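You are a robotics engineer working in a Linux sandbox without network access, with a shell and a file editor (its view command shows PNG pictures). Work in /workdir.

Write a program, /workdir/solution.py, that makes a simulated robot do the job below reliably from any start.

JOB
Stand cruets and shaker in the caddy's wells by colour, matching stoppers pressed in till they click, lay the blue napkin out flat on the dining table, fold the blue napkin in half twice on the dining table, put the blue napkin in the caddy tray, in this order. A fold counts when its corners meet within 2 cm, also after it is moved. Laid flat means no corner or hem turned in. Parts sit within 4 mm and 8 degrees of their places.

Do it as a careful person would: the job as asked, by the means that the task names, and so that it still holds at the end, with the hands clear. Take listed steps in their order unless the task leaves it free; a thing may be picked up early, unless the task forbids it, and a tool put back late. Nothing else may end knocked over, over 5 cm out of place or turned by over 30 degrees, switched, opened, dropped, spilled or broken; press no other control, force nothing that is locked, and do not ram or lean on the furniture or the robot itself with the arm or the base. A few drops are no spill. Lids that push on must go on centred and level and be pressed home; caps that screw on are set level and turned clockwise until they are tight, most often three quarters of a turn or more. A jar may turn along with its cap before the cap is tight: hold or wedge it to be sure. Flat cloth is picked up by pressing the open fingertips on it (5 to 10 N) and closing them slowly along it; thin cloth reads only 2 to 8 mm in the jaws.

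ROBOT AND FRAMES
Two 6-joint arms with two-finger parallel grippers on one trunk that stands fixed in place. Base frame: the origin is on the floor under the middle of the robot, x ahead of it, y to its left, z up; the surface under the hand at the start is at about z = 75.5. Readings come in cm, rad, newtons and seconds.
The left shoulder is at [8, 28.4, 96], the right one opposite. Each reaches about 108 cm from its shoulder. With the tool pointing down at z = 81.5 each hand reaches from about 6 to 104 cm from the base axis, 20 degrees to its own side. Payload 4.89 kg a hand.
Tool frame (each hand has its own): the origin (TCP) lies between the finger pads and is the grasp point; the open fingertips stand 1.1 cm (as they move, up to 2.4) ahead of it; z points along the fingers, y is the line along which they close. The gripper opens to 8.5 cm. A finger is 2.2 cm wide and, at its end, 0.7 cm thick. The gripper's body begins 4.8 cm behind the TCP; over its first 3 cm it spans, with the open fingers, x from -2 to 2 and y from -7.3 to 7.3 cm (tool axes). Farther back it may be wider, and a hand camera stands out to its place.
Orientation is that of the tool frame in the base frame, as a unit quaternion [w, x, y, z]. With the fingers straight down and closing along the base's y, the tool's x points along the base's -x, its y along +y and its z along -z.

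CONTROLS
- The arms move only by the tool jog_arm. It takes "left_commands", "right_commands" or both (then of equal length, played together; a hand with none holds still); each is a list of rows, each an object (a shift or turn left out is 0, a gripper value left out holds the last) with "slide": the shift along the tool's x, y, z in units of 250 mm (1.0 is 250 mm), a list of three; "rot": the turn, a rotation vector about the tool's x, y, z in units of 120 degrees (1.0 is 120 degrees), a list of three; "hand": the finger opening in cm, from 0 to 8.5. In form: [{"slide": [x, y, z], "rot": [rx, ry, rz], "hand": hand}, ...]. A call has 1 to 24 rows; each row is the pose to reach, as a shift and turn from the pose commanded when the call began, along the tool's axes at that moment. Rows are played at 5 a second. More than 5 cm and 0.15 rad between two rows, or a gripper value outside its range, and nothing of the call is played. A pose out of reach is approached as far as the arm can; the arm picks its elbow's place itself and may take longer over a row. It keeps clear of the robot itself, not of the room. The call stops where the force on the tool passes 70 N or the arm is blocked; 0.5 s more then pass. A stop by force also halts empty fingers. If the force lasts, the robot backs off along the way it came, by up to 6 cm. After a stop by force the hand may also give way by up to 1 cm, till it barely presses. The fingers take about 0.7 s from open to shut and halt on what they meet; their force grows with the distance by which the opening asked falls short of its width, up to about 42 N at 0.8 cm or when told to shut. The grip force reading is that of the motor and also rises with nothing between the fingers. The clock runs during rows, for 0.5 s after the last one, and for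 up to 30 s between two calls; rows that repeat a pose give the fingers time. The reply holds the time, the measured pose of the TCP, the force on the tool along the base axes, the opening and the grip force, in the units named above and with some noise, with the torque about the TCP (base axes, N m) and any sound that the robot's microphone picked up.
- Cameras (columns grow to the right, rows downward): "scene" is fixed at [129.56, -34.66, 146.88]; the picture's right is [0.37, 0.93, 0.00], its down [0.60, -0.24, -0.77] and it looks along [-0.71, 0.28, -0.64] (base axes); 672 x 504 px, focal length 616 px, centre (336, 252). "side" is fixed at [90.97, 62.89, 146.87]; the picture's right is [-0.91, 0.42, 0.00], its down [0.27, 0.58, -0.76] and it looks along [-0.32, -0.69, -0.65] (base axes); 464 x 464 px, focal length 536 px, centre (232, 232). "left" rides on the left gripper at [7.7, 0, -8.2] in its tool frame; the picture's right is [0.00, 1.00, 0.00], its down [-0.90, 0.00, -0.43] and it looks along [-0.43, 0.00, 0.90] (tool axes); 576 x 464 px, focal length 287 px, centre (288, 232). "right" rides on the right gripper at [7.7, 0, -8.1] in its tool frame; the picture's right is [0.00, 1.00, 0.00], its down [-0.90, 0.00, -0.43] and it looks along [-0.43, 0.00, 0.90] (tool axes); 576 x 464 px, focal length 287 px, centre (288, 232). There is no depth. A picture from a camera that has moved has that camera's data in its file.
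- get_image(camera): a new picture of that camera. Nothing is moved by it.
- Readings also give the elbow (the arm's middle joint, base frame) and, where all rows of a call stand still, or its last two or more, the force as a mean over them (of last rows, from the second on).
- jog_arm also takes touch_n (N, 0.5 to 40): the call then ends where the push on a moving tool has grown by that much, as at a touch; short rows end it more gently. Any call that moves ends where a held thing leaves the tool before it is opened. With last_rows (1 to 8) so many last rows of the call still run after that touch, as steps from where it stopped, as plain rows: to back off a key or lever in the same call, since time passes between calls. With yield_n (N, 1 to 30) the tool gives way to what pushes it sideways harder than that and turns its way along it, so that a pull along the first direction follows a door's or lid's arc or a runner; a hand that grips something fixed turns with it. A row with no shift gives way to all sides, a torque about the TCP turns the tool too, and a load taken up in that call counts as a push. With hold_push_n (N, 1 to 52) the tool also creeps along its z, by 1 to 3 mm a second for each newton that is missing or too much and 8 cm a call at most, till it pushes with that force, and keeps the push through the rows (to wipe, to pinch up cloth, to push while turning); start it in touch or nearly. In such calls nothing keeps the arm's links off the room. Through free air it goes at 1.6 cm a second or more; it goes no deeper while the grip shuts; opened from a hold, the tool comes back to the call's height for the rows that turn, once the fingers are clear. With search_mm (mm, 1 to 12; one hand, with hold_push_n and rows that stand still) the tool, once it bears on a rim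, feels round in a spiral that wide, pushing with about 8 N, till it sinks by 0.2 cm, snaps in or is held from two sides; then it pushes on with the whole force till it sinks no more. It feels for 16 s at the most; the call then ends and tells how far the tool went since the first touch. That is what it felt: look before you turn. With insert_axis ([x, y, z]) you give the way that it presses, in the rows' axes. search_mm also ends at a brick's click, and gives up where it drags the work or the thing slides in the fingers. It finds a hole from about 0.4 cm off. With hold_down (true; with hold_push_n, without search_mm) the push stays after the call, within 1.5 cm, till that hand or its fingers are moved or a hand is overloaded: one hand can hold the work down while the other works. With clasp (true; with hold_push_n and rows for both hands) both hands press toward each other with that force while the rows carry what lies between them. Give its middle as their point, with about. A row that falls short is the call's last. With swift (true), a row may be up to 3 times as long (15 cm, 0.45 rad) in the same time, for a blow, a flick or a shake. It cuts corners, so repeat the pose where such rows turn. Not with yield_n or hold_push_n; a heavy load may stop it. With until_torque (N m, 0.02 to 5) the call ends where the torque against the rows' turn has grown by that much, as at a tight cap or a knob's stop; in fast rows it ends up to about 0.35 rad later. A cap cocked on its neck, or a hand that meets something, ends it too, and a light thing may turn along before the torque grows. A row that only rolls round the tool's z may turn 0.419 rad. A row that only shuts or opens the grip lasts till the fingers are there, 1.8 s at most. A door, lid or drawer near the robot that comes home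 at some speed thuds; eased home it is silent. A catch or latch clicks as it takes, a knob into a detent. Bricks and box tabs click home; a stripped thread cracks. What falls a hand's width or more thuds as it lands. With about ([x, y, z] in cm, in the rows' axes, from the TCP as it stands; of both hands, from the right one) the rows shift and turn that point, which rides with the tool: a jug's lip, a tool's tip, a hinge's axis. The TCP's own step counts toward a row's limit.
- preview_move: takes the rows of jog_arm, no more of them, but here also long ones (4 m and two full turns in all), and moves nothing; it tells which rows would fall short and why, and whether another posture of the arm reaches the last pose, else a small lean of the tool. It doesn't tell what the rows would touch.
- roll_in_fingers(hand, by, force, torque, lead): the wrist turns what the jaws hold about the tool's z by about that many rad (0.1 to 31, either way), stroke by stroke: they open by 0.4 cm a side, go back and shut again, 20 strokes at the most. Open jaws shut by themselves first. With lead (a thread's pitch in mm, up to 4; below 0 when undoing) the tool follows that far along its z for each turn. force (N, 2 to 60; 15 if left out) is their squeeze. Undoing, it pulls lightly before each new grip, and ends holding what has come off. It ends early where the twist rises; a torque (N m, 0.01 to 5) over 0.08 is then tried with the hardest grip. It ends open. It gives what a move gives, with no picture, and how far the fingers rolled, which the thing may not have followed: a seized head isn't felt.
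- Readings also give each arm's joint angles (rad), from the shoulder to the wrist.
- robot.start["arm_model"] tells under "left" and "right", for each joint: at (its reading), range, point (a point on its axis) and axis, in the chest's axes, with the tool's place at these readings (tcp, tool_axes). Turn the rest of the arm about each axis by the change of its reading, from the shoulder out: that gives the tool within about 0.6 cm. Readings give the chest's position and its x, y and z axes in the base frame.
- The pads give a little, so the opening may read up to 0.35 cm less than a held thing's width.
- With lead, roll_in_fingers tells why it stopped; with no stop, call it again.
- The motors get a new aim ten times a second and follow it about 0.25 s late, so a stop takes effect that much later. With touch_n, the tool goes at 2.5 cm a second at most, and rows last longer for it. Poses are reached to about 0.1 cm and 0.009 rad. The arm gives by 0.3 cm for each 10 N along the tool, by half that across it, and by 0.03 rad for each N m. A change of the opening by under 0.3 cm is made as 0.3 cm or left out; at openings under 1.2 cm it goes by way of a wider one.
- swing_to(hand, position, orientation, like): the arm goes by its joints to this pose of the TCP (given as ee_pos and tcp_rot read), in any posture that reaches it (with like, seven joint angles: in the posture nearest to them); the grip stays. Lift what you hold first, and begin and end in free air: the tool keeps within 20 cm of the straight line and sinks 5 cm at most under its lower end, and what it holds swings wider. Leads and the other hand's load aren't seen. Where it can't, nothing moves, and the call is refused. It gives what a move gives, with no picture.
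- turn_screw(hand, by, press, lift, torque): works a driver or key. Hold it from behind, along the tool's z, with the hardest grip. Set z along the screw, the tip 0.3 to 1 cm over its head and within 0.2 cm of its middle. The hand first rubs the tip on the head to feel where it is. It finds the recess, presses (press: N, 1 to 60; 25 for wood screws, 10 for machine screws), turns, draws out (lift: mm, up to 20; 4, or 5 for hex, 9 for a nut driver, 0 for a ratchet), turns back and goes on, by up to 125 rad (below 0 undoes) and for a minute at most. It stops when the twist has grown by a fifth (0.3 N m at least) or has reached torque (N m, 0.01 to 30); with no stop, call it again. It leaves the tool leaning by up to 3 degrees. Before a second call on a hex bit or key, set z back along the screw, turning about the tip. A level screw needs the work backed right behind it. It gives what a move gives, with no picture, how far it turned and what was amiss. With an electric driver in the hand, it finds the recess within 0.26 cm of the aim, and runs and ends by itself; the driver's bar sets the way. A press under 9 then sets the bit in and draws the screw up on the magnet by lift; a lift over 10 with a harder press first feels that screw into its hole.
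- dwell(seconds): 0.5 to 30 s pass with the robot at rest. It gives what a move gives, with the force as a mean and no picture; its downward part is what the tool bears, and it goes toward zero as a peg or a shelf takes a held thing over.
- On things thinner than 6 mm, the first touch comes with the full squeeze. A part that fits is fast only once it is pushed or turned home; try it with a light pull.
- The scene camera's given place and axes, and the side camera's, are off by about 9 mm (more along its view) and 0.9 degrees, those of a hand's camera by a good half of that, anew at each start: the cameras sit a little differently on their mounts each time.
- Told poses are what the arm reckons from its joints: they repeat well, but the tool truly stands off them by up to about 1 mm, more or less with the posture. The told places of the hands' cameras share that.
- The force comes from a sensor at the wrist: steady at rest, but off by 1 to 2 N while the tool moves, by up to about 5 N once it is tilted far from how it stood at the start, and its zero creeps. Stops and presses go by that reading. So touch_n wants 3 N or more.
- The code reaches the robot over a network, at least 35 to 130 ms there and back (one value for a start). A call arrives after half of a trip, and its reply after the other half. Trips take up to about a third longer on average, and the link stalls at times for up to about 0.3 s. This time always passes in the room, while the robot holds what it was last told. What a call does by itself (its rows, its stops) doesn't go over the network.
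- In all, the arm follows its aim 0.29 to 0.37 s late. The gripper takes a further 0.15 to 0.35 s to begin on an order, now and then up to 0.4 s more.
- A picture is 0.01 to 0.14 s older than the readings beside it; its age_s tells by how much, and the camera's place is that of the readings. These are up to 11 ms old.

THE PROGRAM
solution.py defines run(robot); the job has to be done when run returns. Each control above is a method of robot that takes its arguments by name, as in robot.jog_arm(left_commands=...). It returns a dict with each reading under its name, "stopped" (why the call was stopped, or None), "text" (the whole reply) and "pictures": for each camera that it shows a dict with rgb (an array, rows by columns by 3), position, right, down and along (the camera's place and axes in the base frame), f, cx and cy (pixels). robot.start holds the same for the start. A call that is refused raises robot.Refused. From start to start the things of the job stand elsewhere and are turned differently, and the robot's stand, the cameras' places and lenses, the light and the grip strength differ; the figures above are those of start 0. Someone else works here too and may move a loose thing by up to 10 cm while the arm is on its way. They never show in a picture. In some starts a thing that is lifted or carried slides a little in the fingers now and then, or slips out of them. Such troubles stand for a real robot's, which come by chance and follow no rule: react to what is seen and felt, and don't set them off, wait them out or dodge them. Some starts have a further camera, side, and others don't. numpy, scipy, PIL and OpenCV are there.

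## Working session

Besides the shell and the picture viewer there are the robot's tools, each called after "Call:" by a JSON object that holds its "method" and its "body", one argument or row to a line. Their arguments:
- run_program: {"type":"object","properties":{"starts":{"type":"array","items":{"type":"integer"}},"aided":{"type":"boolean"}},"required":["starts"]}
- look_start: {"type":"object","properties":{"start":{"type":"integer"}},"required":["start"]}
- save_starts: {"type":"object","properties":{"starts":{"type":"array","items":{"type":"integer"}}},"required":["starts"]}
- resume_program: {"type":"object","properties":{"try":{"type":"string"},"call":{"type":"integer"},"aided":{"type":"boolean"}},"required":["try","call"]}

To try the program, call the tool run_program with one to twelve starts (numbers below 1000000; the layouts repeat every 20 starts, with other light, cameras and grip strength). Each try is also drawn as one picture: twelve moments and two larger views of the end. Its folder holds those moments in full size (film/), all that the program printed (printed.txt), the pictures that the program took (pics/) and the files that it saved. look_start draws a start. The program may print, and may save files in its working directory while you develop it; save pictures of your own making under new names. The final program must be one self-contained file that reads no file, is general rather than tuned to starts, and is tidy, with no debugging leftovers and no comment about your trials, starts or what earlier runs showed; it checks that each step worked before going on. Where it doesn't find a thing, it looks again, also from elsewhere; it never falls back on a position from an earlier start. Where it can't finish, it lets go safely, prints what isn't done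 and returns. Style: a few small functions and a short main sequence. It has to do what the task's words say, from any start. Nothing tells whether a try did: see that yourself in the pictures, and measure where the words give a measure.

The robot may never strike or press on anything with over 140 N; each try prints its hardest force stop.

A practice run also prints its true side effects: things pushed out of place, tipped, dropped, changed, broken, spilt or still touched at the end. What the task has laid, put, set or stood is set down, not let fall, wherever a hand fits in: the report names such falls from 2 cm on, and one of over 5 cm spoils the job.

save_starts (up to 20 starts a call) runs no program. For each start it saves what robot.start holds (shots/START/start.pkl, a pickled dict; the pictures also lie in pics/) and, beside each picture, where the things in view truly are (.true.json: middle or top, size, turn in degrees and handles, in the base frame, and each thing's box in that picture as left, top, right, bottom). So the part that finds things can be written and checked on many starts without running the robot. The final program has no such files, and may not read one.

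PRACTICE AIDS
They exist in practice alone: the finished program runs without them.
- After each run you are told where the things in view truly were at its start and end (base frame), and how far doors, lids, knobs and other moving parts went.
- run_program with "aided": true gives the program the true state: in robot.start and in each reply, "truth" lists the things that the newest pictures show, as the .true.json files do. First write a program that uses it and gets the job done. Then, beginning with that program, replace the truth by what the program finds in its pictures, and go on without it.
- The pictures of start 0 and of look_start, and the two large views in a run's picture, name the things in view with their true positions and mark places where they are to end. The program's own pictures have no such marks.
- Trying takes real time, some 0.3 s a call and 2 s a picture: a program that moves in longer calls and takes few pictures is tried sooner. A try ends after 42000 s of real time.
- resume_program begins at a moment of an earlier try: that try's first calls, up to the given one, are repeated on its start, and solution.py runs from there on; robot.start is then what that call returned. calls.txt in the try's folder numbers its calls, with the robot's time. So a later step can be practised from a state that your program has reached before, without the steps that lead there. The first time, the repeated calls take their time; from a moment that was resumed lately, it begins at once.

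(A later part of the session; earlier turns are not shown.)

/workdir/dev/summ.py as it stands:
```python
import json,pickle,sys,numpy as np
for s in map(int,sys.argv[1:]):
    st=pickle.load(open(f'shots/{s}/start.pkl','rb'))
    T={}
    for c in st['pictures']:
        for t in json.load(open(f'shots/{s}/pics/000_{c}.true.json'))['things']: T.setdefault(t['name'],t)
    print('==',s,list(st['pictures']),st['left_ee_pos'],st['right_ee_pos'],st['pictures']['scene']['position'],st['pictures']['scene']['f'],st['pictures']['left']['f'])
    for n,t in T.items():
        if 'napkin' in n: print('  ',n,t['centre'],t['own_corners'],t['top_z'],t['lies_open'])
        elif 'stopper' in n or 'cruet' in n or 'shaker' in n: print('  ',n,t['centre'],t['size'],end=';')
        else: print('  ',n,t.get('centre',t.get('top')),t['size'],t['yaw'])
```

View /workdir/dev/m0.png

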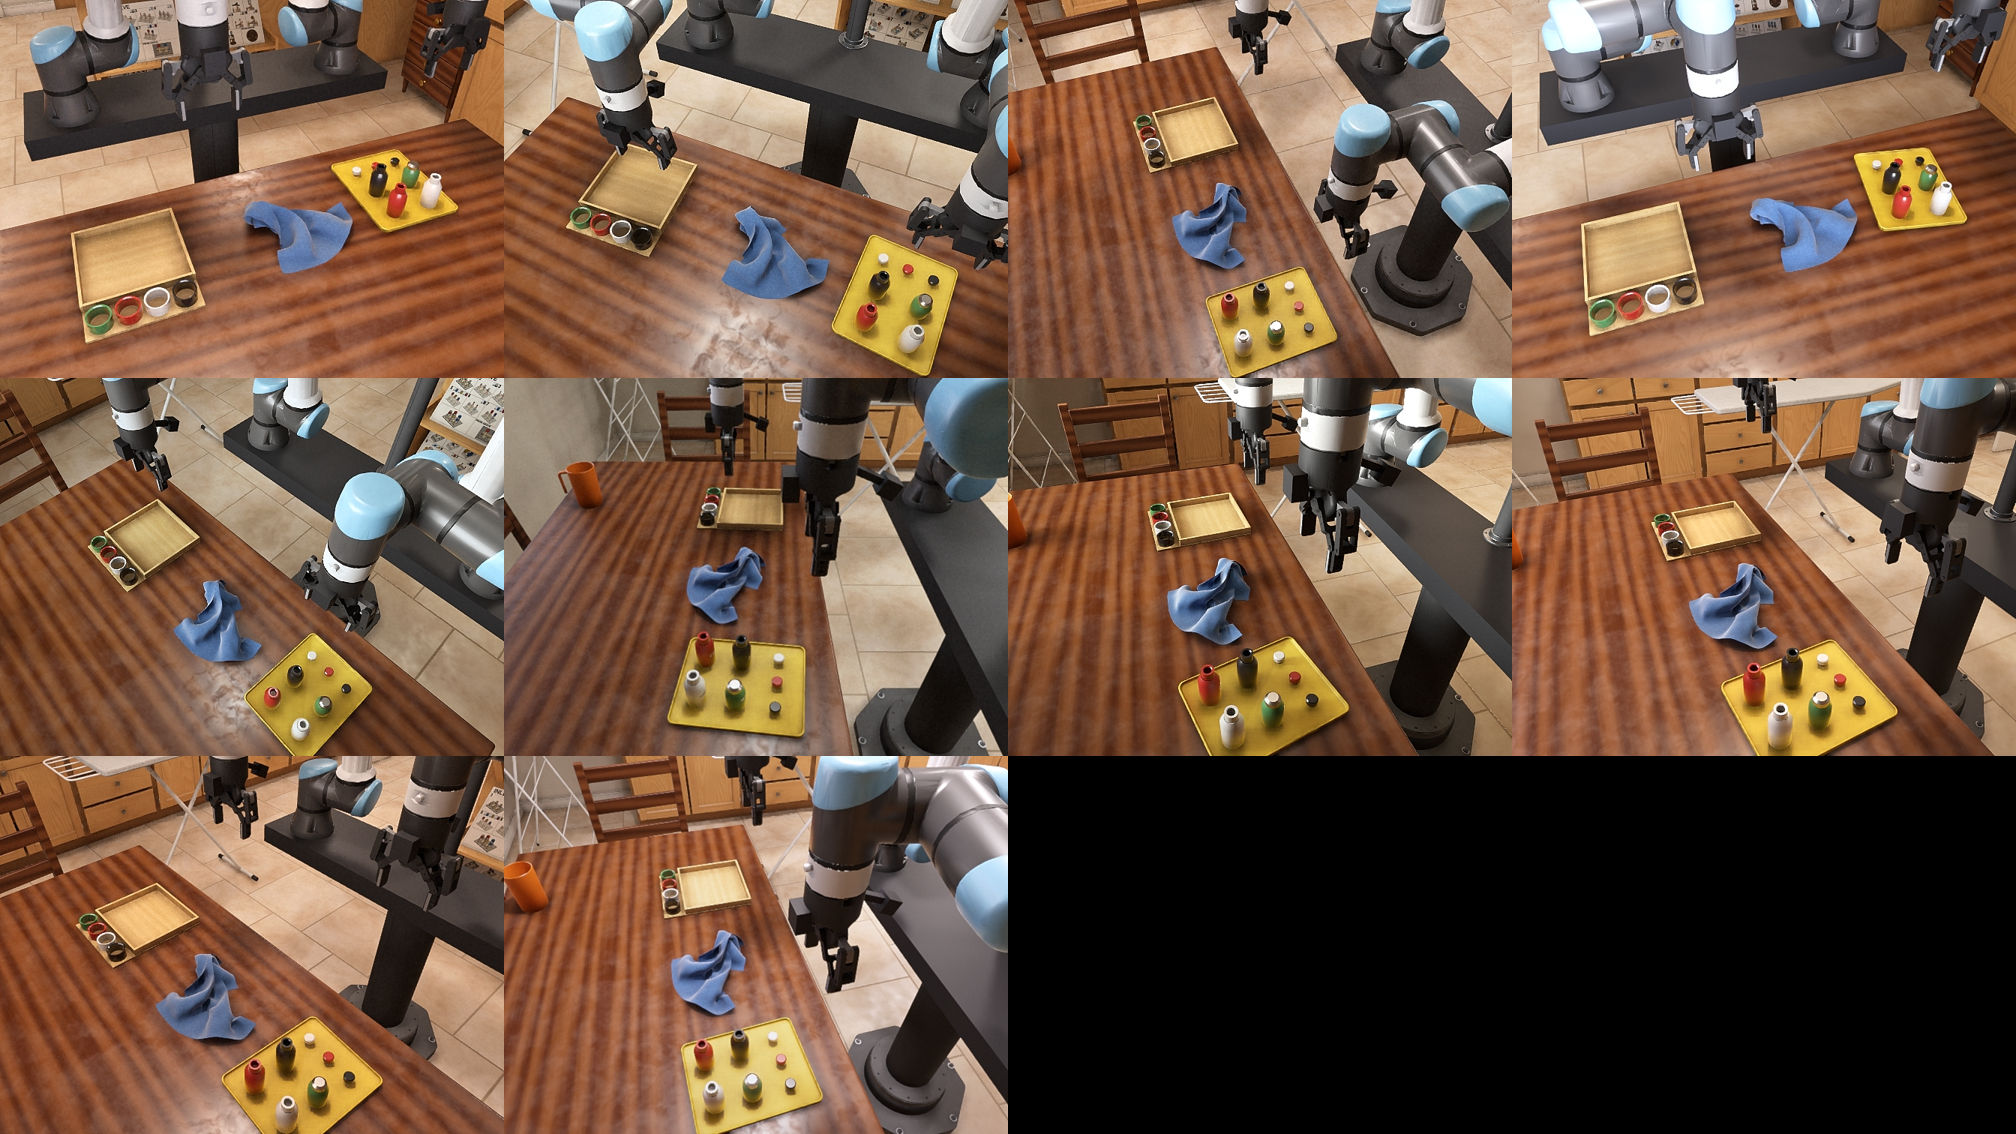

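View /workdir/dev/m1.png

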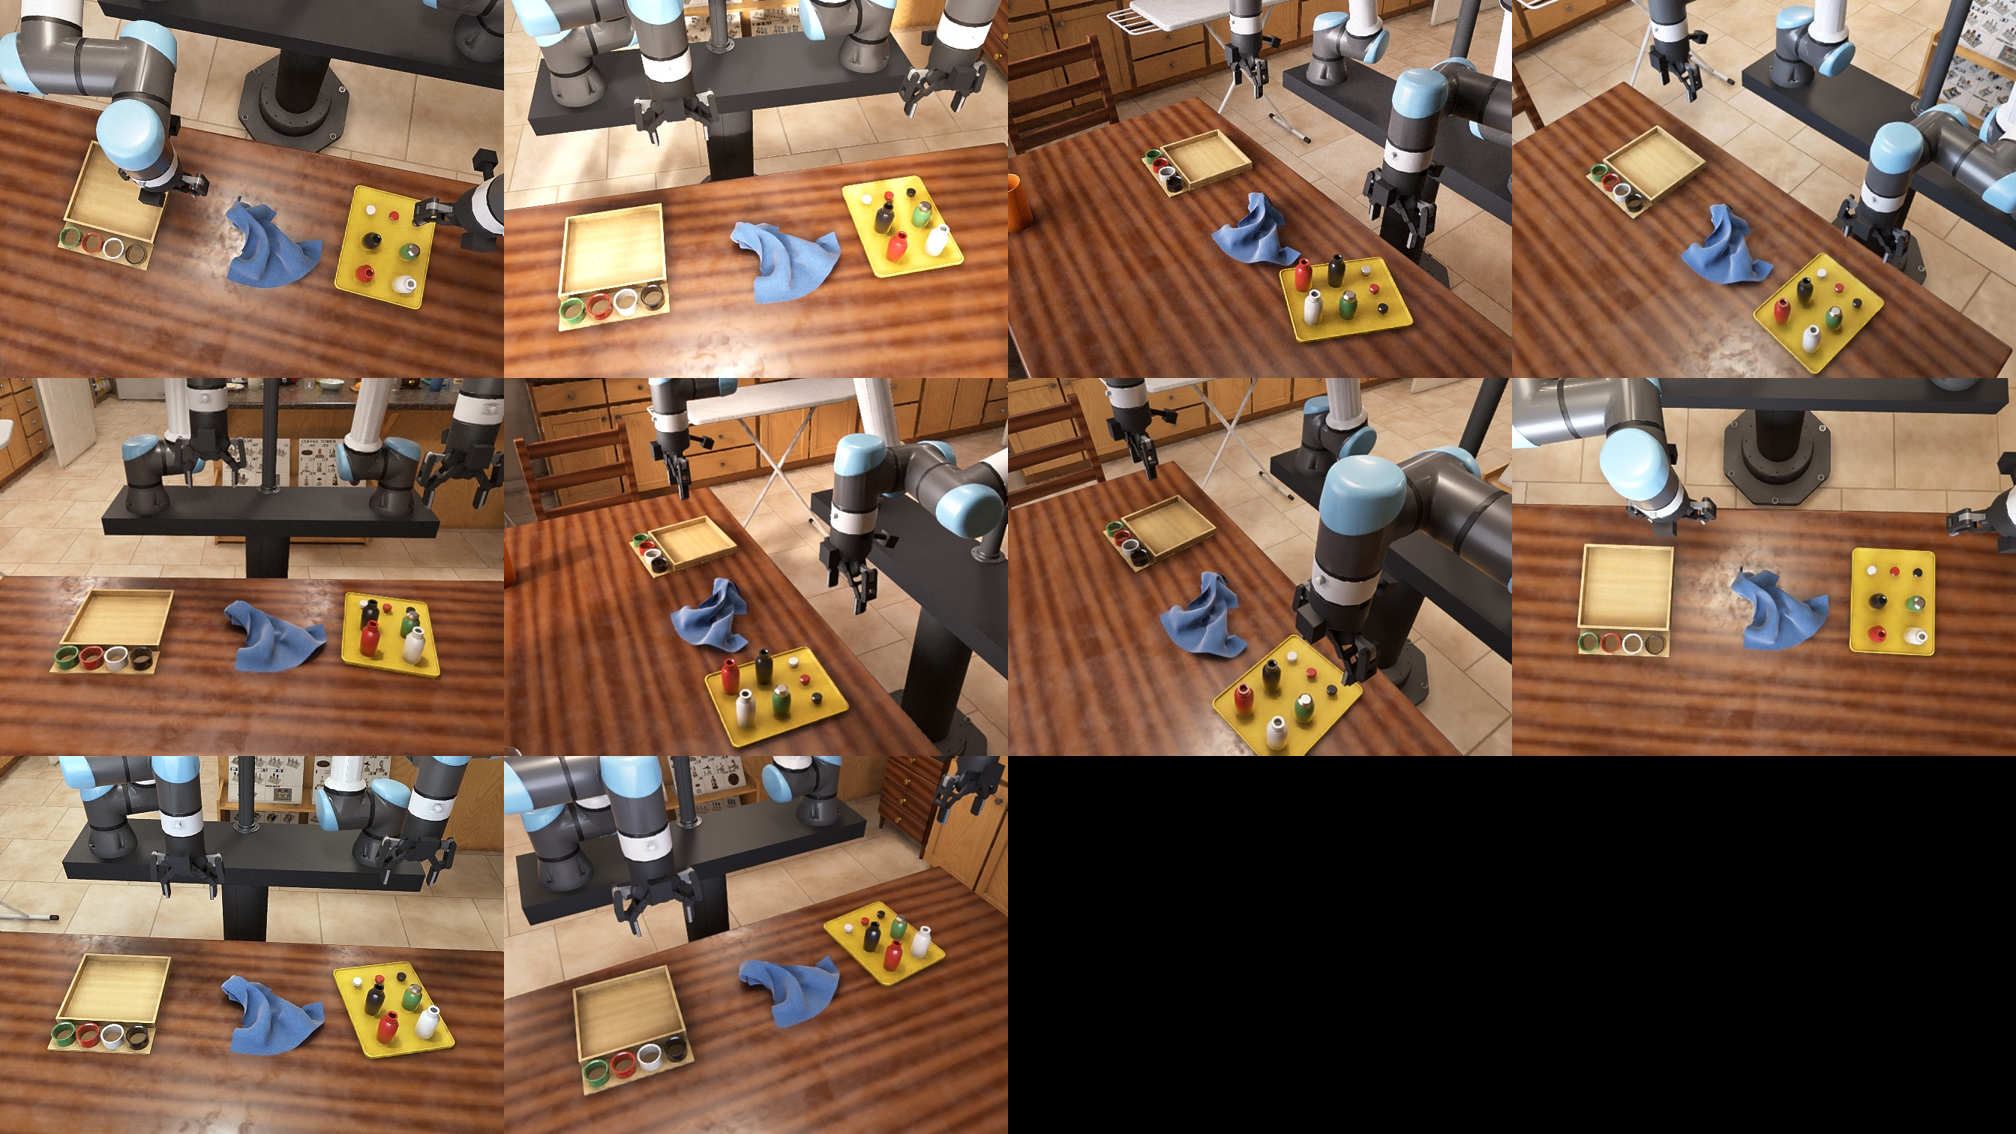

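```bash
cd /workdir; python3 dev/summ.py 10 11 12 13 14 15 16 17 18 19 | grep -E "==|caddy \[|dining|yellow|napkin" | sed -e 's/.*blue napkin/   napkin/' ; python3 - <<'E'
from PIL import Image
W=Image.new('RGB',(576*3,464*2))
for i,(s,c) in enumerate([(0,'left'),(3,'left'),(11,'left'),(0,'right'),(3,'right'),(11,'right')]):
    W.paste(Image.open(f'/workdir/shots/{s}/pics/000_{c}.png'),((i%3)*576,(i//3)*464))
W.save(f'/workdir/dev/m0.png')
E
```

```text
== 10 ['scene', 'right', 'left', 'side'] [61.58, 27.48, 107.36] [63.78, -20.65, 102.16] [ 78.99  -2.52 182.56] 600.4 287.4
   table caddy [65.6, -37.1, 77.0] [21.6, 26.2, 3.0] -93.0
   napkin [66.5, -2.9, 77.4] [[57.6, -9.1, 75.7], [60.0, -0.1, 75.6], [64.3, 11.3, 77.3], [77.2, -8.7, 75.6]] 81.7 0.33
   dining table [85.0, -5.0, 75.5] [136.0, 80.0] 90.0
   yellow drying tray [62.5, 26.3, 76.0] [20.0, 25.0, 1.1] -93.0
== 11 ['scene', 'right', 'left', 'side'] [57.61, 34.21, 104.53] [54.44, -13.63, 102.28] [118.63 -10.25 161.52] 604.0 287.4
   table caddy [63.2, -31.8, 77.0] [21.6, 26.2, 3.0] -89.0
   napkin [66.5, 2.1, 77.4] [[57.6, -4.1, 75.7], [60.0, 4.9, 75.6], [64.3, 16.3, 77.3], [77.2, -3.7, 75.6]] 81.7 0.33
   dining table [85.0, 0.0, 75.5] [136.0, 80.0] 90.0
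   yellow drying tray [63.8, 32.0, 76.0] [20.0, 25.0, 1.1] -89.0
== 12 ['scene', 'right', 'left', 'side'] [67.16, 43.88, 101.22] [61.12, -11.89, 104.8] [127.57  87.52 166.34] 692.4 287.4
   table caddy [70.0, -27.4, 77.0] [21.6, 26.2, 3.0] -95.0
   napkin [71.5, 7.1, 77.4] [[62.6, 0.9, 75.7], [65.0, 9.9, 75.6], [69.3, 21.3, 77.3], [82.2, 1.3, 75.6]] 81.7 0.33
   dining table [90.0, 5.0, 75.5] [136.0, 80.0] 90.0
   yellow drying tray [69.5, 36.3, 76.0] [20.0, 25.0, 1.1] -116.0
== 13 ['scene', 'right', 'left', 'side'] [59.41, 21.02, 101.19] [58.44, -34.81, 108.85] [117.65  43.11 187.71] 692.4 287.4
   table caddy [64.7, -46.7, 77.0] [21.6, 26.2, 3.0] -91.0
   napkin [66.5, -12.8, 77.4] [[57.6, -19.1, 75.7], [60.0, -10.1, 75.6], [64.3, 1.4, 77.3], [77.2, -18.6, 75.6]] 81.7 0.33
   dining table [85.0, -15.0, 75.5] [136.0, 80.0] 90.0
   yellow drying tray [65.5, 16.6, 76.0] [20.0, 25.0, 1.1] -94.0
== 14 ['scene', 'right', 'left', 'side'] [66.06, 32.32, 108.93] [54.3, -14.08, 107.91] [138.6   -4.26 140.8 ] 557.3 287.4
   table caddy [66.0, -36.0, 77.0] [21.6, 26.2, 3.0] -90.0
   napkin [66.5, -2.9, 77.4] [[57.6, -9.1, 75.7], [60.0, -0.1, 75.6], [64.3, 11.3, 77.3], [77.2, -8.7, 75.6]] 81.7 0.33
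   dining table [85.0, -5.0, 75.5] [136.0, 80.0] 90.0
   yellow drying tray [65.1, 26.2, 76.0] [20.0, 25.0, 1.1] -102.0
== 15 ['scene', 'right', 'left', 'side'] [52.24, 20.31, 100.26] [68.81, -29.36, 104.33] [ 98.62  84.5  157.69] 692.4 287.4
   table caddy [65.0, -47.3, 77.0] [21.6, 26.2, 3.0] -85.0
   napkin [66.5, -12.8, 77.4] [[57.6, -19.1, 75.7], [60.0, -10.1, 75.6], [64.3, 1.4, 77.3], [77.2, -18.6, 75.6]] 81.7 0.33
   dining table [85.0, -15.0, 75.5] [136.0, 80.0] 90.0
   yellow drying tray [65.2, 16.8, 76.0] [20.0, 25.0, 1.1] -93.0
== 16 ['scene', 'right', 'left', 'side'] [64.94, 29.55, 103.48] [67.83, -32.42, 104.1] [ 91.04  51.55 152.  ] 539.7 287.4
   table caddy [64.8, -42.5, 77.0] [21.6, 26.2, 3.0] -85.0
   napkin [66.5, -7.8, 77.4] [[57.6, -14.1, 75.7], [60.0, -5.1, 75.6], [64.3, 6.4, 77.3], [77.2, -13.6, 75.6]] 81.7 0.33
   dining table [85.0, -10.0, 75.5] [136.0, 80.0] 90.0
   yellow drying tray [64.0, 21.1, 76.0] [20.0, 25.0, 1.1] -80.0
== 17 ['scene', 'right', 'left', 'side'] [54.7, 32.77, 109.29] [52.45, -19.77, 104.12] [ 70.48  -3.75 183.93] 593.1 287.4
   table caddy [66.7, -36.8, 77.0] [21.6, 26.2, 3.0] -91.0
   napkin [66.5, -2.9, 77.4] [[57.6, -9.1, 75.7], [60.0, -0.1, 75.6], [64.3, 11.3, 77.3], [77.2, -8.7, 75.6]] 81.7 0.33
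   dining table [85.0, -5.0, 75.5] [136.0, 80.0] 90.0
   yellow drying tray [65.4, 27.1, 76.0] [20.0, 25.0, 1.1] -92.0
== 18 ['scene', 'right', 'left', 'side'] [51.28, 36.8, 102.72] [55.43, -8.16, 100.16] [128.03   7.35 155.47] 585.4 287.4
   table caddy [66.0, -26.0, 77.0] [21.6, 26.2, 3.0] -90.0
   napkin [66.5, 7.1, 77.4] [[57.6, 0.9, 75.7], [60.0, 9.9, 75.6], [64.3, 21.3, 77.3], [77.2, 1.3, 75.6]] 81.7 0.33
   dining table [85.0, 5.0, 75.5] [136.0, 80.0] 90.0
   yellow drying tray [63.7, 37.0, 76.0] [20.0, 25.0, 1.1] -78.0
== 19 ['scene', 'right', 'left', 'side'] [64.86, 39.77, 108.71] [65.75, -26.44, 103.34] [125.34 -34.99 153.73] 592.1 287.4
   table caddy [63.4, -37.4, 77.0] [21.6, 26.2, 3.0] -95.0
   napkin [66.5, -2.9, 77.4] [[57.6, -9.1, 75.7], [60.0, -0.1, 75.6], [64.3, 11.3, 77.3], [77.2, -8.7, 75.6]] 81.7 0.33
   dining table [85.0, -5.0, 75.5] [136.0, 80.0] 90.0
   yellow drying tray [64.4, 27.5, 76.0] [20.0, 25.0, 1.1] -84.0
```

View /workdir/dev/m0.png

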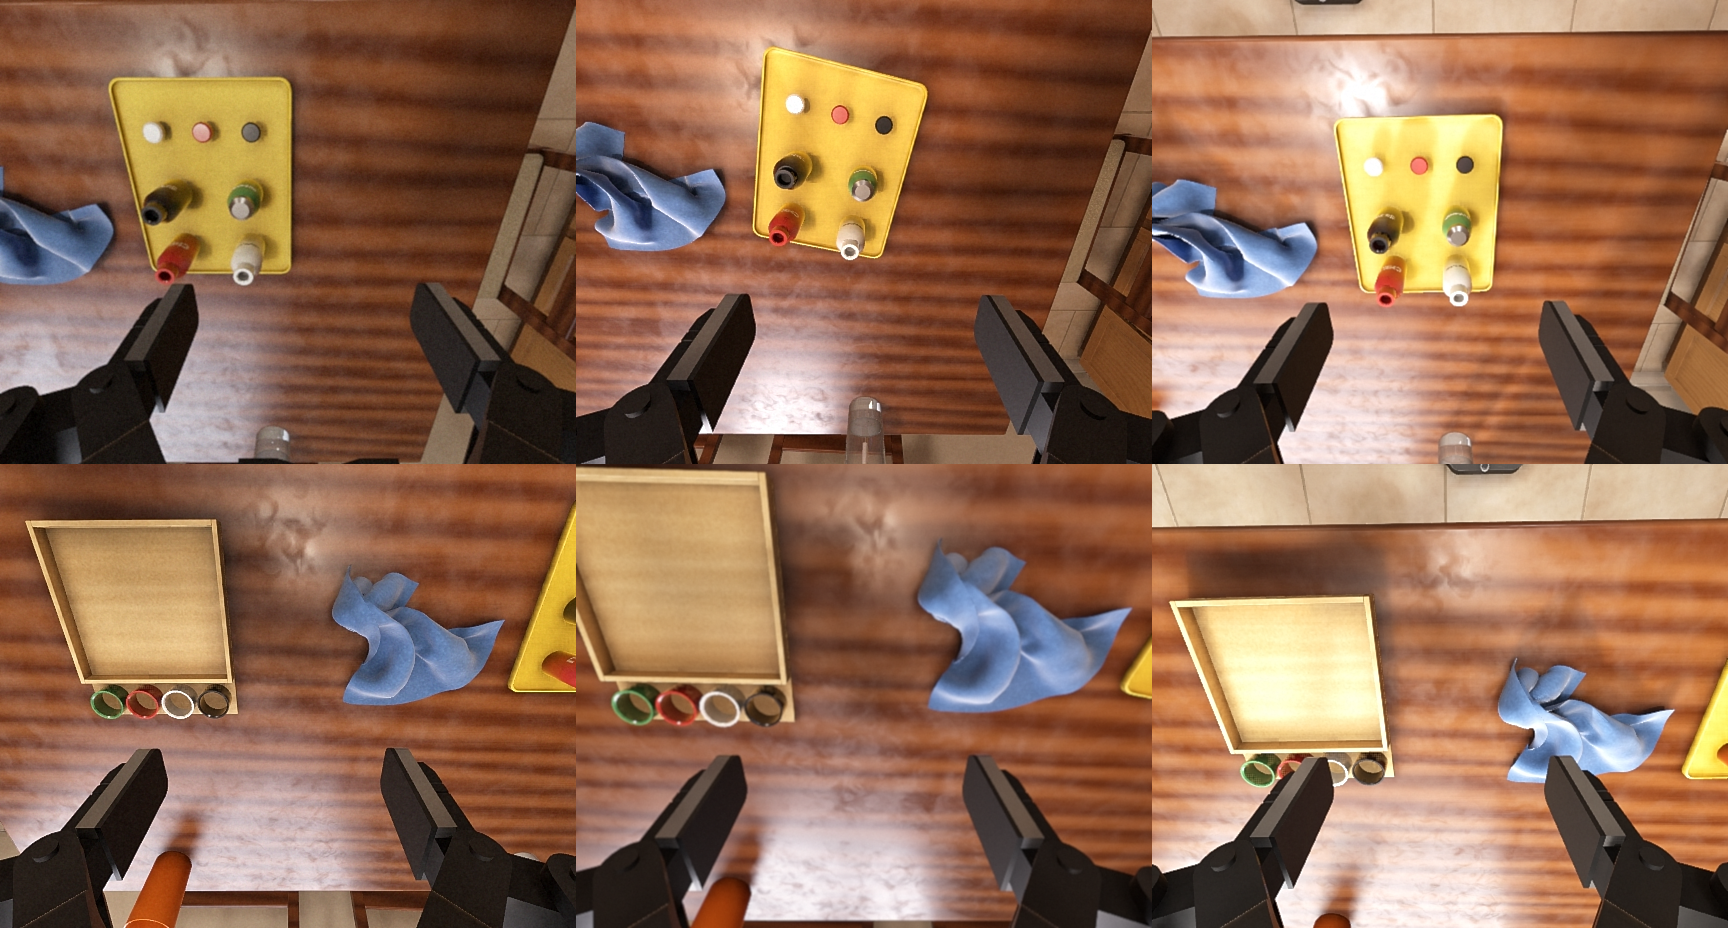

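```bash
cd /workdir; cat > dev/lib0.py <<'E'
import numpy as np, time, pickle
from scipy.spatial.transform import Rotation as Rot
DOWN=np.diag([-1.,1,-1])
def rz(a): return Rot.from_euler('z',a,degrees=True).as_matrix()
def rx(a): return Rot.from_euler('x',a,degrees=True).as_matrix()
def ry(a): return Rot.from_euler('y',a,degrees=True).as_matrix()
class Bot:
    def __init__(s,robot):
        s.r=robot; s.s=dict(robot.start); s.log=[]; s.n=0
    def upd(s,rep):
        s.s.update(rep); return rep
    def pose(s,h):
        q=s.s[h+'_tcp_rot']
        return np.array(s.s[h+'_ee_pos'],float),Rot.from_quat([q[1],q[2],q[3],q[0]]).as_matrix()
    def truth(s,name):
        for t in s.s['truth'] if isinstance(s.s['truth'],list) else s.s['truth']['things']:
            if t['name']==name: return t
    def rows(s,h,path):
        p0,R0=s.pose(h); out=[]
        for p,R,g in path:
            r={'slide':list(map(float,R0.T@(np.array(p)-p0)/25)),'rot':list(map(float,Rot.from_matrix(R0.T@R).as_rotvec()/np.radians(120)))}
            if g is not None: r['hand']=float(g)
            out.append(r)
        return out
    def play(s,paths,**kw):
        n=max(len(p) for p in paths.values())
        paths={h:p+[p[-1]]*(n-len(p)) for h,p in paths.items()}
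        for i in range(0,n,24):
            rep=s.upd(s.r.jog_arm(**{h+'_commands':s.rows(h,p[i:i+24]) for h,p in paths.items()},**kw))
            if rep['stopped']: break
        return rep
    def move(s,step=4.,hold=0,kw={},**goals):
        n=1;G={}
        for h,g in goals.items():
            p0,R0=s.pose(h); p,R,w=(list(g)+[None,None])[:3]
            p=p0 if p is None else np.array(p,float); R=R0 if R is None else R
            rv=Rot.from_matrix(R0.T@R).as_rotvec(); G[h]=(p0,R0,p,rv,w)
            n=max(n,int(np.ceil(np.linalg.norm(p-p0)/step)),int(np.ceil(np.linalg.norm(rv)/0.13)))
        paths={h:[(p0+(p-p0)*k,R0@Rot.from_rotvec(rv*k).as_matrix(),w) for k in list(np.arange(1,n+1)/n)+[1]*hold] for h,(p0,R0,p,rv,w) in G.items()}
        return s.play(paths,**kw)
    def pic(s,cam,tag=''):
        rep=s.upd(s.r.get_image(camera=cam)); p=dict(rep['pictures'][cam])
        p['tag']=tag; p['cam']=cam; p['truth']=rep.get('truth')
        if cam in('left','right'): p['pose']=s.pose(cam); p['w']=s.s[cam+'_grip_width']
        s.log.append(p); return p
    def save(s): pickle.dump(s.log,open('log.pkl','wb'))
    def say(s,tag,h=None):
        o=[tag,'t=%.1f'%s.s['t'],s.s.get('stopped')]
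        for k in ([h] if h else ['left','right']): o+=[k,s.s[k+'_ee_pos'],s.s[k+'_ft_force'],s.s[k+'_grip_width'],s.s[k+'_grip_force']]
        print(*o)
E
cat > dev/e1.py <<'E'
def run(robot):
    b=Bot(robot)
    print([a for a in dir(robot) if not a.startswith('_')])
    t0=time.time()
    r=b.move(left=([63,26,97],DOWN),right=([72,-36,95],DOWN))
    print(time.time()-t0,r.keys(),r['pictures'].keys(),r['text'])
    t0=time.time(); b.pic('left'); print(time.time()-t0, b.s['text'])
    b.pic('right')
    print(b.s['truth'])
    b.move(left=([56,26,86],DOWN),right=([76,-36,86],DOWN)); b.pic('left');b.pic('right')
    b.move(left=([70,26,92],DOWN),right=([80,-36,90],DOWN)); b.pic('left');b.pic('right')
    b.move(left=([63,26,97],rz(60)@DOWN),right=([76,-36,92],rz(-80)@DOWN)); b.pic('left');b.pic('right')
    b.move(left=([63,26,97],rz(-60)@DOWN),right=([76,-36,92],rz(80)@DOWN)); b.pic('left');b.pic('right')
    b.move(left=([51,26,84],ry(-40)@DOWN),right=([70,-36,88],ry(-30)@DOWN)); b.pic('left');b.pic('right')
    b.say('x')
    b.move(left=([51,26,95],DOWN,0),right=([70,-10,100],DOWN,0),hold=2); b.pic('left');b.pic('right')
    b.say('x')
    t0=time.time(); b.upd(robot.dwell(seconds=10)); print('dwell',time.time()-t0)
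    b.save()
E
cat dev/lib0.py dev/e1.py > solution.py
```

```text
(no output)
```

Call:
{"method": "run_program", "body": {
  "starts": [0],
  "aided": true
}}

```text
start 0: the program ran to its end; ended at 31 s after 22 calls; force stops 0; side effects: none; picture: runs/002_start0/film.png
truly, at the start (base frame, cm): table caddy middle [66.0, -36.0, 77.0], turned -90.0 degrees; soy cruet middle [63.3, 21.5, 80.0], turned -90.0 degrees; vinegar cruet middle [70.8, 30.5, 80.0], turned -90.0 degrees; chili cruet middle [70.8, 21.5, 80.0], turned -90.0 degrees; sesame shaker middle [63.3, 30.5, 79.2], turned -90.0 degrees; black stopper middle [55.8, 31.6, 77.0], turned -90.0 degrees; white stopper middle [55.8, 20.6, 77.0], turned -90.0 degrees; red stopper middle [55.8, 26.1, 77.0], turned -90.0 degrees; blue napkin middle [66.5, -2.9, 77.4], its own corners [[57.6, -9.1, 75.7], [60.0, -0.1, 75.6], [64.3, 11.3, 77.3], [77.2, -8.7, 75.6]], 33% lying open; dining table top [85.0, -5.0, 75.5], turned 90.0 degrees; caddy tray top [62.9, -36.0, 76.1], turned -90.0 degrees; yellow drying tray middle [62.8, 26.0, 76.0], turned -90.0 degrees
truly, at the end (base frame, cm): table caddy middle [66.0, -36.0, 77.0], turned -90.0 degrees; soy cruet middle [63.3, 21.5, 80.0], turned -90.0 degrees; vinegar cruet middle [70.8, 30.5, 80.0], turned -90.0 degrees; chili cruet middle [70.8, 21.5, 80.0], turned -90.0 degrees; sesame shaker middle [63.3, 30.5, 79.2], turned -90.0 degrees; black stopper middle [55.8, 31.6, 77.0], turned -90.0 degrees; white stopper middle [55.8, 20.6, 77.0], turned -90.0 degrees; red stopper middle [55.8, 26.1, 77.0], turned -90.0 degrees; blue napkin middle [66.5, -2.9, 77.4], its own corners [[57.6, -9.1, 75.7], [60.0, -0.1, 75.6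], [64.3, 11.3, 77.3], [77.2, -8.7, 75.6]], 33% lying open; dining table top [85.0, -5.0, 75.5], turned 90.0 degrees; caddy tray top [62.9, -36.0, 76.1], turned -90.0 degrees; yellow drying tray middle [62.8, 26.0, 76.0], turned -90.0 degrees

right_ee_pos: [72.04, -36.03, 95.07]
right_tcp_rot: [-0.001, 0.0, 1.0, 0.002]
right_ft_force: [0.0, 0.6, 0.4]
right_torque: [-0.08, -0.01, 0.01]
right_grip_width: 8.51
right_grip_force: 0.2
right_joint angles: [-0.115, 0.456, 0.0, 1.504, 1.958, 1.567, -0.113]
right_elbow: [24.7, -43.4, 134.19]
left joints allow a turn about the tool's z of: [2.967, -2.967]
right joints allow a turn about the tool's z of: [3.142, -2.793]
chest position: [0.01, 0.01, 96.01]
chest axes: [[1.0, -0.0001, -0.0001], [0.0001, 1.0, 0.0], [0.0001, 0.0, 1.0]]
0.548743486404419 taken
[{'name': 'table caddy', 'centre': [66.0, -36.0, 77.0], 'size': [21.6, 26.2, 3.0], 'yaw': -90.0, 'tilt': 0, 'foot_top_z': [75.5, 78.5]}, {'name': 'soy cruet', 'centre': [63.3, 21.5, 80.0], 'size': [3.8, 3.8, 8.0], 'yaw': -90.0, 'tilt': 0, 'foot_top_z': [76.0, 84.0]}, {'name': 'vinegar cruet', 'centre': [70.8, 30.5, 80.0], 'size': [3.8, 3.8, 8.0], 'yaw': -90.0, 'tilt': 0, 'foot_top_z': [76.0, 84.0]}, {'name': 'chili cruet', 'centre': [70.8, 21.5, 80.0], 'size': [3.8, 3.8, 8.0], 'yaw': -90.0, 'tilt': 0, 'foot_top_z': [76.0, 84.0]}, {'name': 'sesame shaker', 'centre': [63.3, 30.5, 79.2], 'size': [3.8, 3.8, 6.4], 'yaw': -90.0, 'tilt': 0, 'foot_top_z': [76.0, 82.4]}, {'name': 'black stopper', 'centre': [55.8, 31.6, 77.0], 'size': [2.2, 2.1, 2.0], 'yaw': -90.0, 'tilt': 0, 'foot_top_z': [76.0, 78.0]}, {'name': 'white stopper', 'centre': [55.8, 20.6, 77.0], 'size': [2.2, 2.1, 2.0], 'yaw': -90.0, 'tilt': 0, 'foot_top_z': [76.0, 78.0]}, {'name': 'red stopper', 'centre': [55.8, 26.1, 77.0],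 'size': [2.2, 2.1, 2.0], 'yaw': -90.0, 'tilt': 0, 'foot_top_z': [76.0, 78.0]}, {'name': 'blue napkin', 'centre': [66.5, -2.9, 77.4], 'corners': [[57.6, -9.1, 75.7], [77.2, -8.7, 75.6], [76.3, 4.3, 75.8], [64.3, 11.3, 77.3]], 'top_z': 81.7, 'own_corners': [[57.6, -9.1, 75.7], [60.0, -0.1, 75.6], [64.3, 11.3, 77.3], [77.2, -8.7, 75.6]], 'lies_open': 0.33}, {'name': 'dining table', 'top': [85.0, -5.0, 75.5], 'size': [136.0, 80.0], 'yaw': 90.0}, {'name': 'caddy tray', 'top': [62.9, -36.0, 76.1], 'size': [20.0, 18.6], 'yaw': -90.0}, {'name': 'yellow drying tray', 'centre': [62.8, 26.0, 76.0], 'size': [20.0, 25.0, 1.1], 'yaw': -90.0, 'tilt': 0, 'foot_top_z': [75.5, 76.6]}]
x t=17.0 None left [51.02, 25.98, 84.0] [1.7, 1.9, 0.4] 8.51 0.1 right [70.01, -36.04, 88.02] [0.4, -0.4, 2.2] 8.51 0.0
x t=19.9 None left [51.0, 26.0, 94.96] [-0.1, 0.2, -0.1] 0.0 32.9 right [69.94, -9.92, 99.95] [-0.5, -0.2, -0.2] 0.0 33.5
dwell 9.170934438705444
```

```bash
cd /workdir; ls -R runs/002_start0 | head -60; head -c 1500 runs/002_start0/printed.txt; cat runs/002_start0/calls.txt | cut -c1-150; python3 - <<'E'
from PIL import Image
import pickle
L=pickle.load(open('/workdir/runs/002_start0/log.pkl','rb'))
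for k,c in enumerate(['left','right']):
    W=Image.new('RGB',(576*3,464*2))
    P=[p for p in L if p['cam']==c][:6]
    for i,p in enumerate(P):
        W.paste(Image.fromarray(p['rgb']),((i%3)*576,(i//3)*464))
    W.save(f'/workdir/dev/m{k}.png')
E
```

```text
runs/002_start0:
calls.txt
film
film.png
log.pkl
pics
printed.txt
solution.py

runs/002_start0/film:
00_0s.png
01_0s.png
02_5s.png
03_5s.png
04_14s.png
05_14s.png
06_20s.png
07_20s.png
08_31s.png
09_31s.png
10_31s.png
11_31s.png

runs/002_start0/pics:
000_left.json
000_left.png
000_right.json
000_right.png
000_scene.json
000_scene.png
000_side.json
000_side.png
002_left.json
002_left.png
003_right.json
003_right.png
005_left.json
005_left.png
006_right.json
006_right.png
009_left.json
009_left.png
010_right.json
010_right.png
012_left.json
012_left.png
013_right.json
013_right.png
016_left.json
016_left.png
017_right.json
017_right.png
019_left.json
019_left.png
020_right.json
020_right.png
023_left.json
023_left.png
024_right.json
024_right.png
['Refused', 'start']
1.6754310131072998 dict_keys(['stopped', 'text', 't', 'left_ee_pos', 'left_tcp_rot', 'left_ft_force', 'left_torque', 'left_grip_width', 'left_grip_force', 'left_joint angles', 'left_elbow', 'right_ee_pos', 'right_tcp_rot', 'right_ft_force', 'right_torque', 'right_grip_width', 'right_grip_force', 'right_joint angles', 'right_elbow', "left joints allow a turn about the tool's z of", "right joints allow a turn about the tool's z of", 'chest position', 'chest axes', 'truth', 'pictures']) dict_keys([]) t: 1.9
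left_ee_pos: [62.95, 25.95, 96.99]
left_tcp_rot: [0.0, 0.0, 1.0, 0.001]
left_ft_force: [-0.3, 0.3, 0.3]
left_torque: [-0.04, -0.04, 0.0]
left_grip_width: 8.51
left_grip_force: 0.0
left_joint angles: [0.047, 0.279, 0.0, 1.702, 1.981, 1.573, 0.047]
left_elbow: [17.69, 40.81, 136.89]
right_ee_pos: [72.04, -36.03, 95.07]
right_tcp_rot: [-0.001, 0.0, 1.0, 0.002]
right_ft_force: [0.0, 0.6, 0.4]
right_torque: [-0.08, -0.01, 0.01]
right_grip_width: 8.51
right_grip_force: 0.2
right_joint angles: [-0.115, 0.456, 0.0, 1.504, 1.958, 1.567, -0.113]
right_elbow: [24.7, -43.4, 134.19]
left joints allow a turn about the tool's z of: [2.967, -2.967]
right joints allow a turn about the tool's z of: [3.142, -2.793]
chest position: [0.01, 0.01, 96.01]
chest axes: [[1.0, -0.0001, -0.0001], [0.0001, 1.0, 0.0], [0.0001, 0.0, 1.0]]
0.548743486404419 taken
[{'name': 'table caddy', 'centre': [66.0, -36.0, 77.0], 'size': [21.6, 26.2, 3.0], 'yaw': -90.0, 'tilt': 0, 'foot_top_z': [751 1.9 s jog_arm
2 2.0 s get_image
3 2.1 s get_image
4 3.6 s jog_arm
5 3.7 s get_image
6 3.8 s get_image
7 5.3 s jog_arm
8 5.4 s get_image
9 5.5 s get_image
10 8.4 s jog_arm
11 8.5 s get_image
12 8.6 s get_image
13 13.7 s jog_arm
14 13.8 s get_image
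15 13.9 s get_image
16 17.0 s jog_arm
17 17.1 s get_image
18 17.2 s get_image
19 19.9 s jog_arm
20 20.0 s get_image
21 20.1 s get_image
22 30.7 s dwell
```

View /workdir/dev/m0.png

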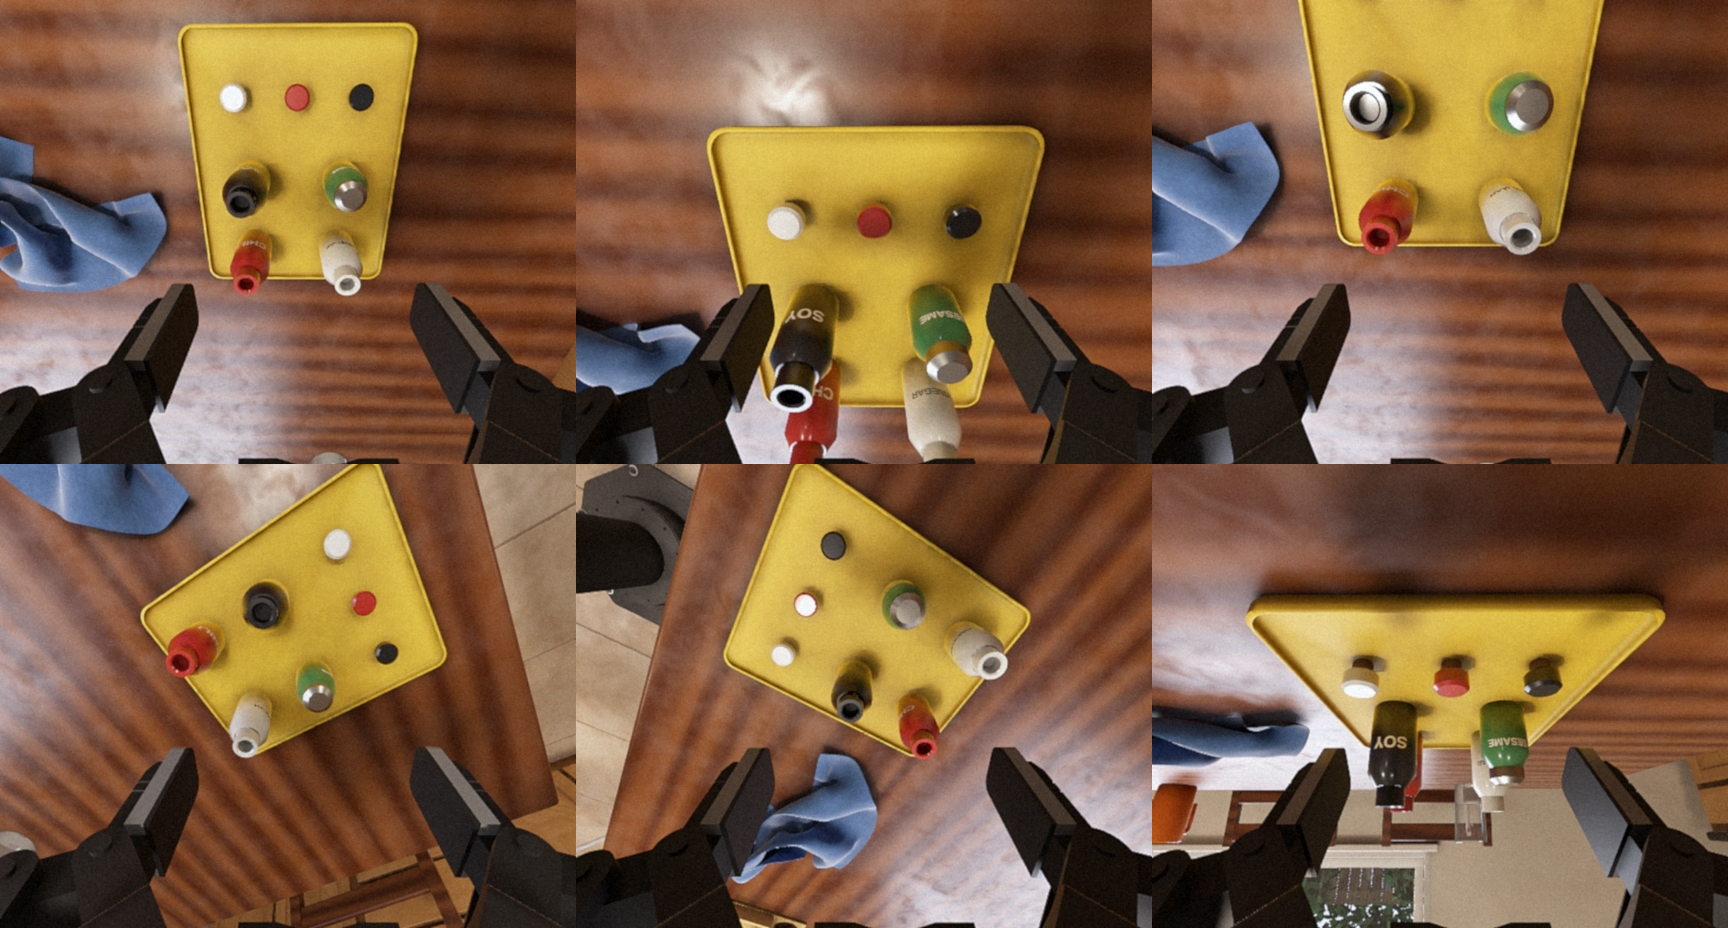

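View /workdir/dev/m1.png

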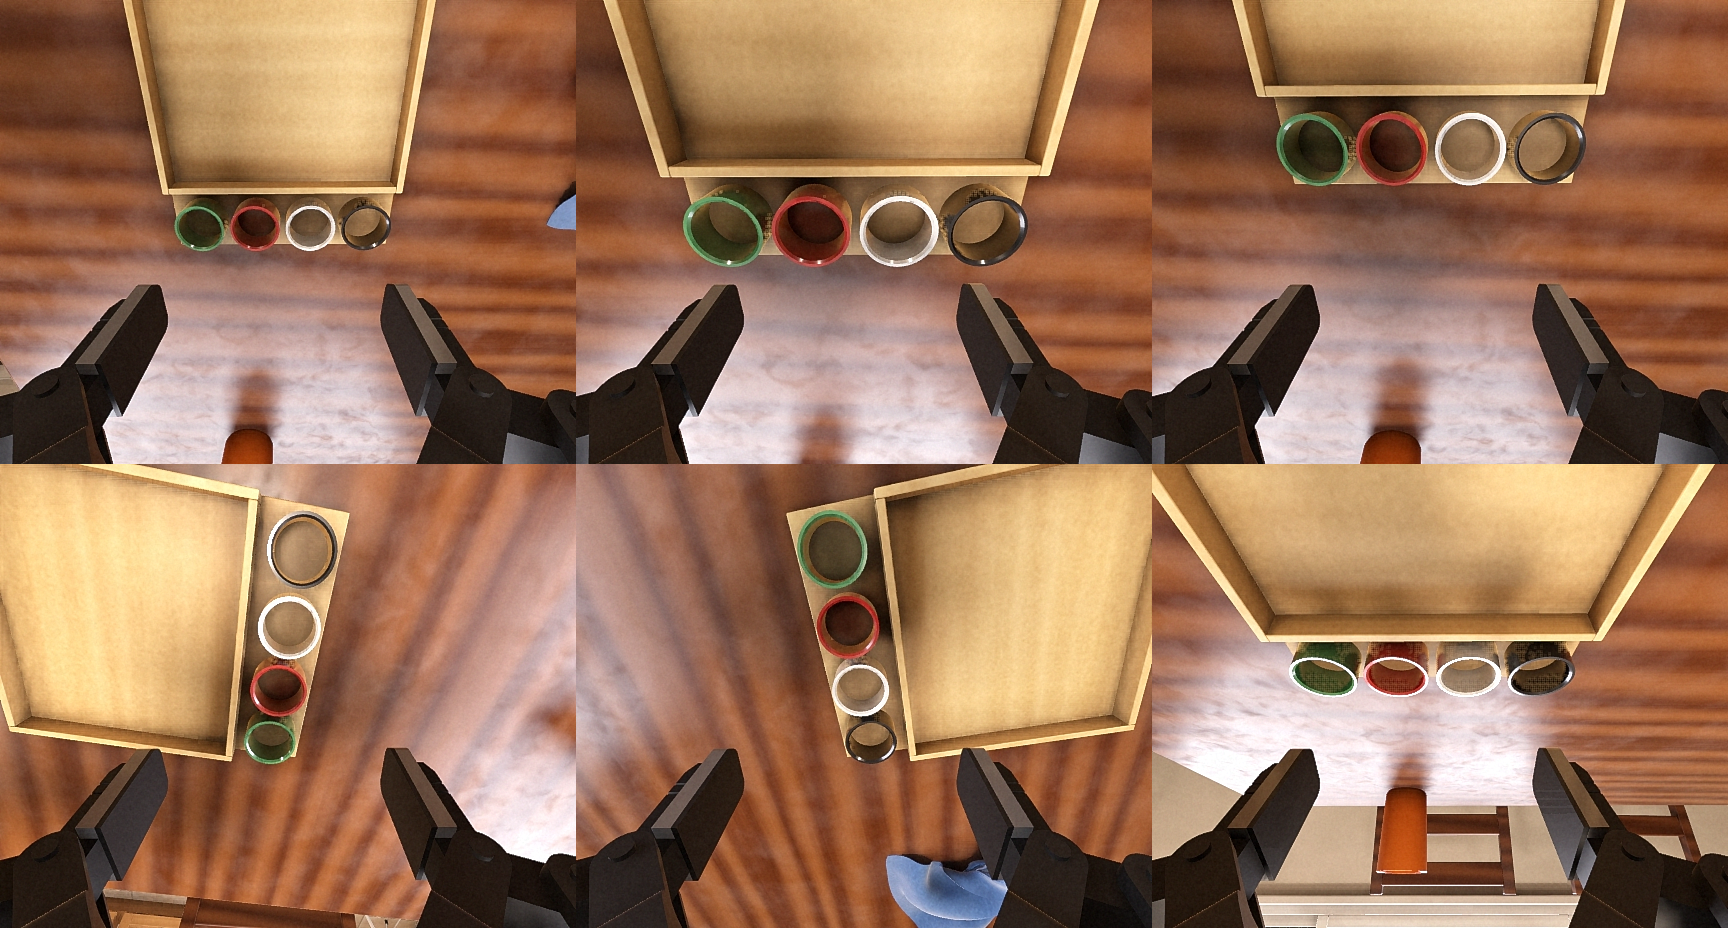

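```bash
cd /workdir; cat > dev/show.py <<'E'
import pickle,sys,glob,cv2,numpy as np
def sheet(P,out,cols=4,w=480):
    ims=[]
    for p in P:
        im=p['rgb'][...,::-1].copy(); h=int(w*0.8)
        s=min(w/im.shape[1],h/im.shape[0]); im=cv2.resize(im,None,fx=s,fy=s,interpolation=cv2.INTER_AREA)
        c=np.zeros((h,w,3),np.uint8); c[:im.shape[0],:im.shape[1]]=im[:h,:w]
        cv2.putText(c,p.get('cam','')+' '+str(p.get('tag','')),(4,16),0,0.5,(0,255,0),1); ims.append(c)
    while len(ims)%cols: ims.append(ims[0]*0)
    cv2.imwrite(out,np.vstack([np.hstack(ims[i:i+cols]) for i in range(0,len(ims),cols)]))
if __name__=='__main__':
    d=sorted(glob.glob('runs/%s*'%sys.argv[1]))[-1] if sys.argv[1]!='last' else sorted(glob.glob('runs/*'))[-1]
    L=pickle.load(open(d+'/log.pkl','rb'))
    sl=slice(*[int(x) if x else None for x in sys.argv[2].split(':')]) if len(sys.argv)>2 else slice(None)
    sheet(L[sl],'dev/m0.png',int(sys.argv[3]) if len(sys.argv)>3 else 4,int(sys.argv[4]) if len(sys.argv)>4 else 400)
    print(d,len(L))
E
cat > dev/e2.py <<'E'
TZ=75.5
def nap(b,tag):
    t=b.truth('blue napkin'); print(tag,t and (t['own_corners'],t['top_z'],t['lies_open']))
def run(robot):
    b=Bot(robot)
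    b.move(right=([55,-17,80],DOWN),left=([60,10,100],DOWN))
    for w in (8.5,6,4,2.5,0):
        b.move(right=([55,-17,78.6],DOWN,w),hold=4)
        b.move(right=([55,-17,75.8],DOWN,w),step=0.2,kw=dict(touch_n=4)); b.say('touch %s'%w,'right')
        b.upd(robot.dwell(seconds=0.5)); b.say(' rest','right')
    b.move(right=([55,-17,90],DOWN,4))
    # corner D
    R=rz(45)@DOWN
    b.move(right=([75,-6.6,86],R,4)); b.pic('right','above D'); 
    b.move(right=([75,-6.6,80],R,4))
    b.move(right=([75,-6.6,76.5],R,4),step=0.3,kw=dict(touch_n=4)); b.say('touch','right'); b.pic('right','touch')
    p,R=b.pose('right')
    t0=time.time()
    b.play({'right':[(p,R,w) for w in [4,4,4,3.6,3.2,2.8,2.4,2,1.6,1.2,0,0,0,0]]},hold_push_n=7); b.say('pinch','right'); print(time.time()-t0); b.pic('right','pinched'); b.pic('scene'); nap(b,'pinched')
    b.move(right=(p+[0,0,5],R,0),step=1); b.say('lift','right'); b.pic('right','lift'); b.pic('scene'); nap(b,'lift')
    R=rz(90)@DOWN
    b.move(left=([65.5,8.5,88],R,5)); b.pic('left','above C')
    b.move(left=([65.5,8.5,80],R,5))
    b.move(left=([65.5,8.5,76.5],R,5),step=0.3,kw=dict(touch_n=4)); b.say('touch','left'); b.pic('left','touch')
    p,R=b.pose('left')
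    b.play({'left':[(p,R,w) for w in [5,5,4.5,4,3.6,3.2,2.8,2.4,2,1.6,1.2,0,0,0,0]]},hold_push_n=7); b.say('pinch','left'); b.pic('left','pinched'); b.pic('scene'); nap(b,'pinched')
    b.move(left=(p+[0,0,5],R,0),step=1); b.say('lift','left'); b.pic('left','lift'); b.pic('scene'); nap(b,'lift')
    b.save()
E
cat dev/lib0.py dev/e2.py > solution.py
```

```text
(no output)
```

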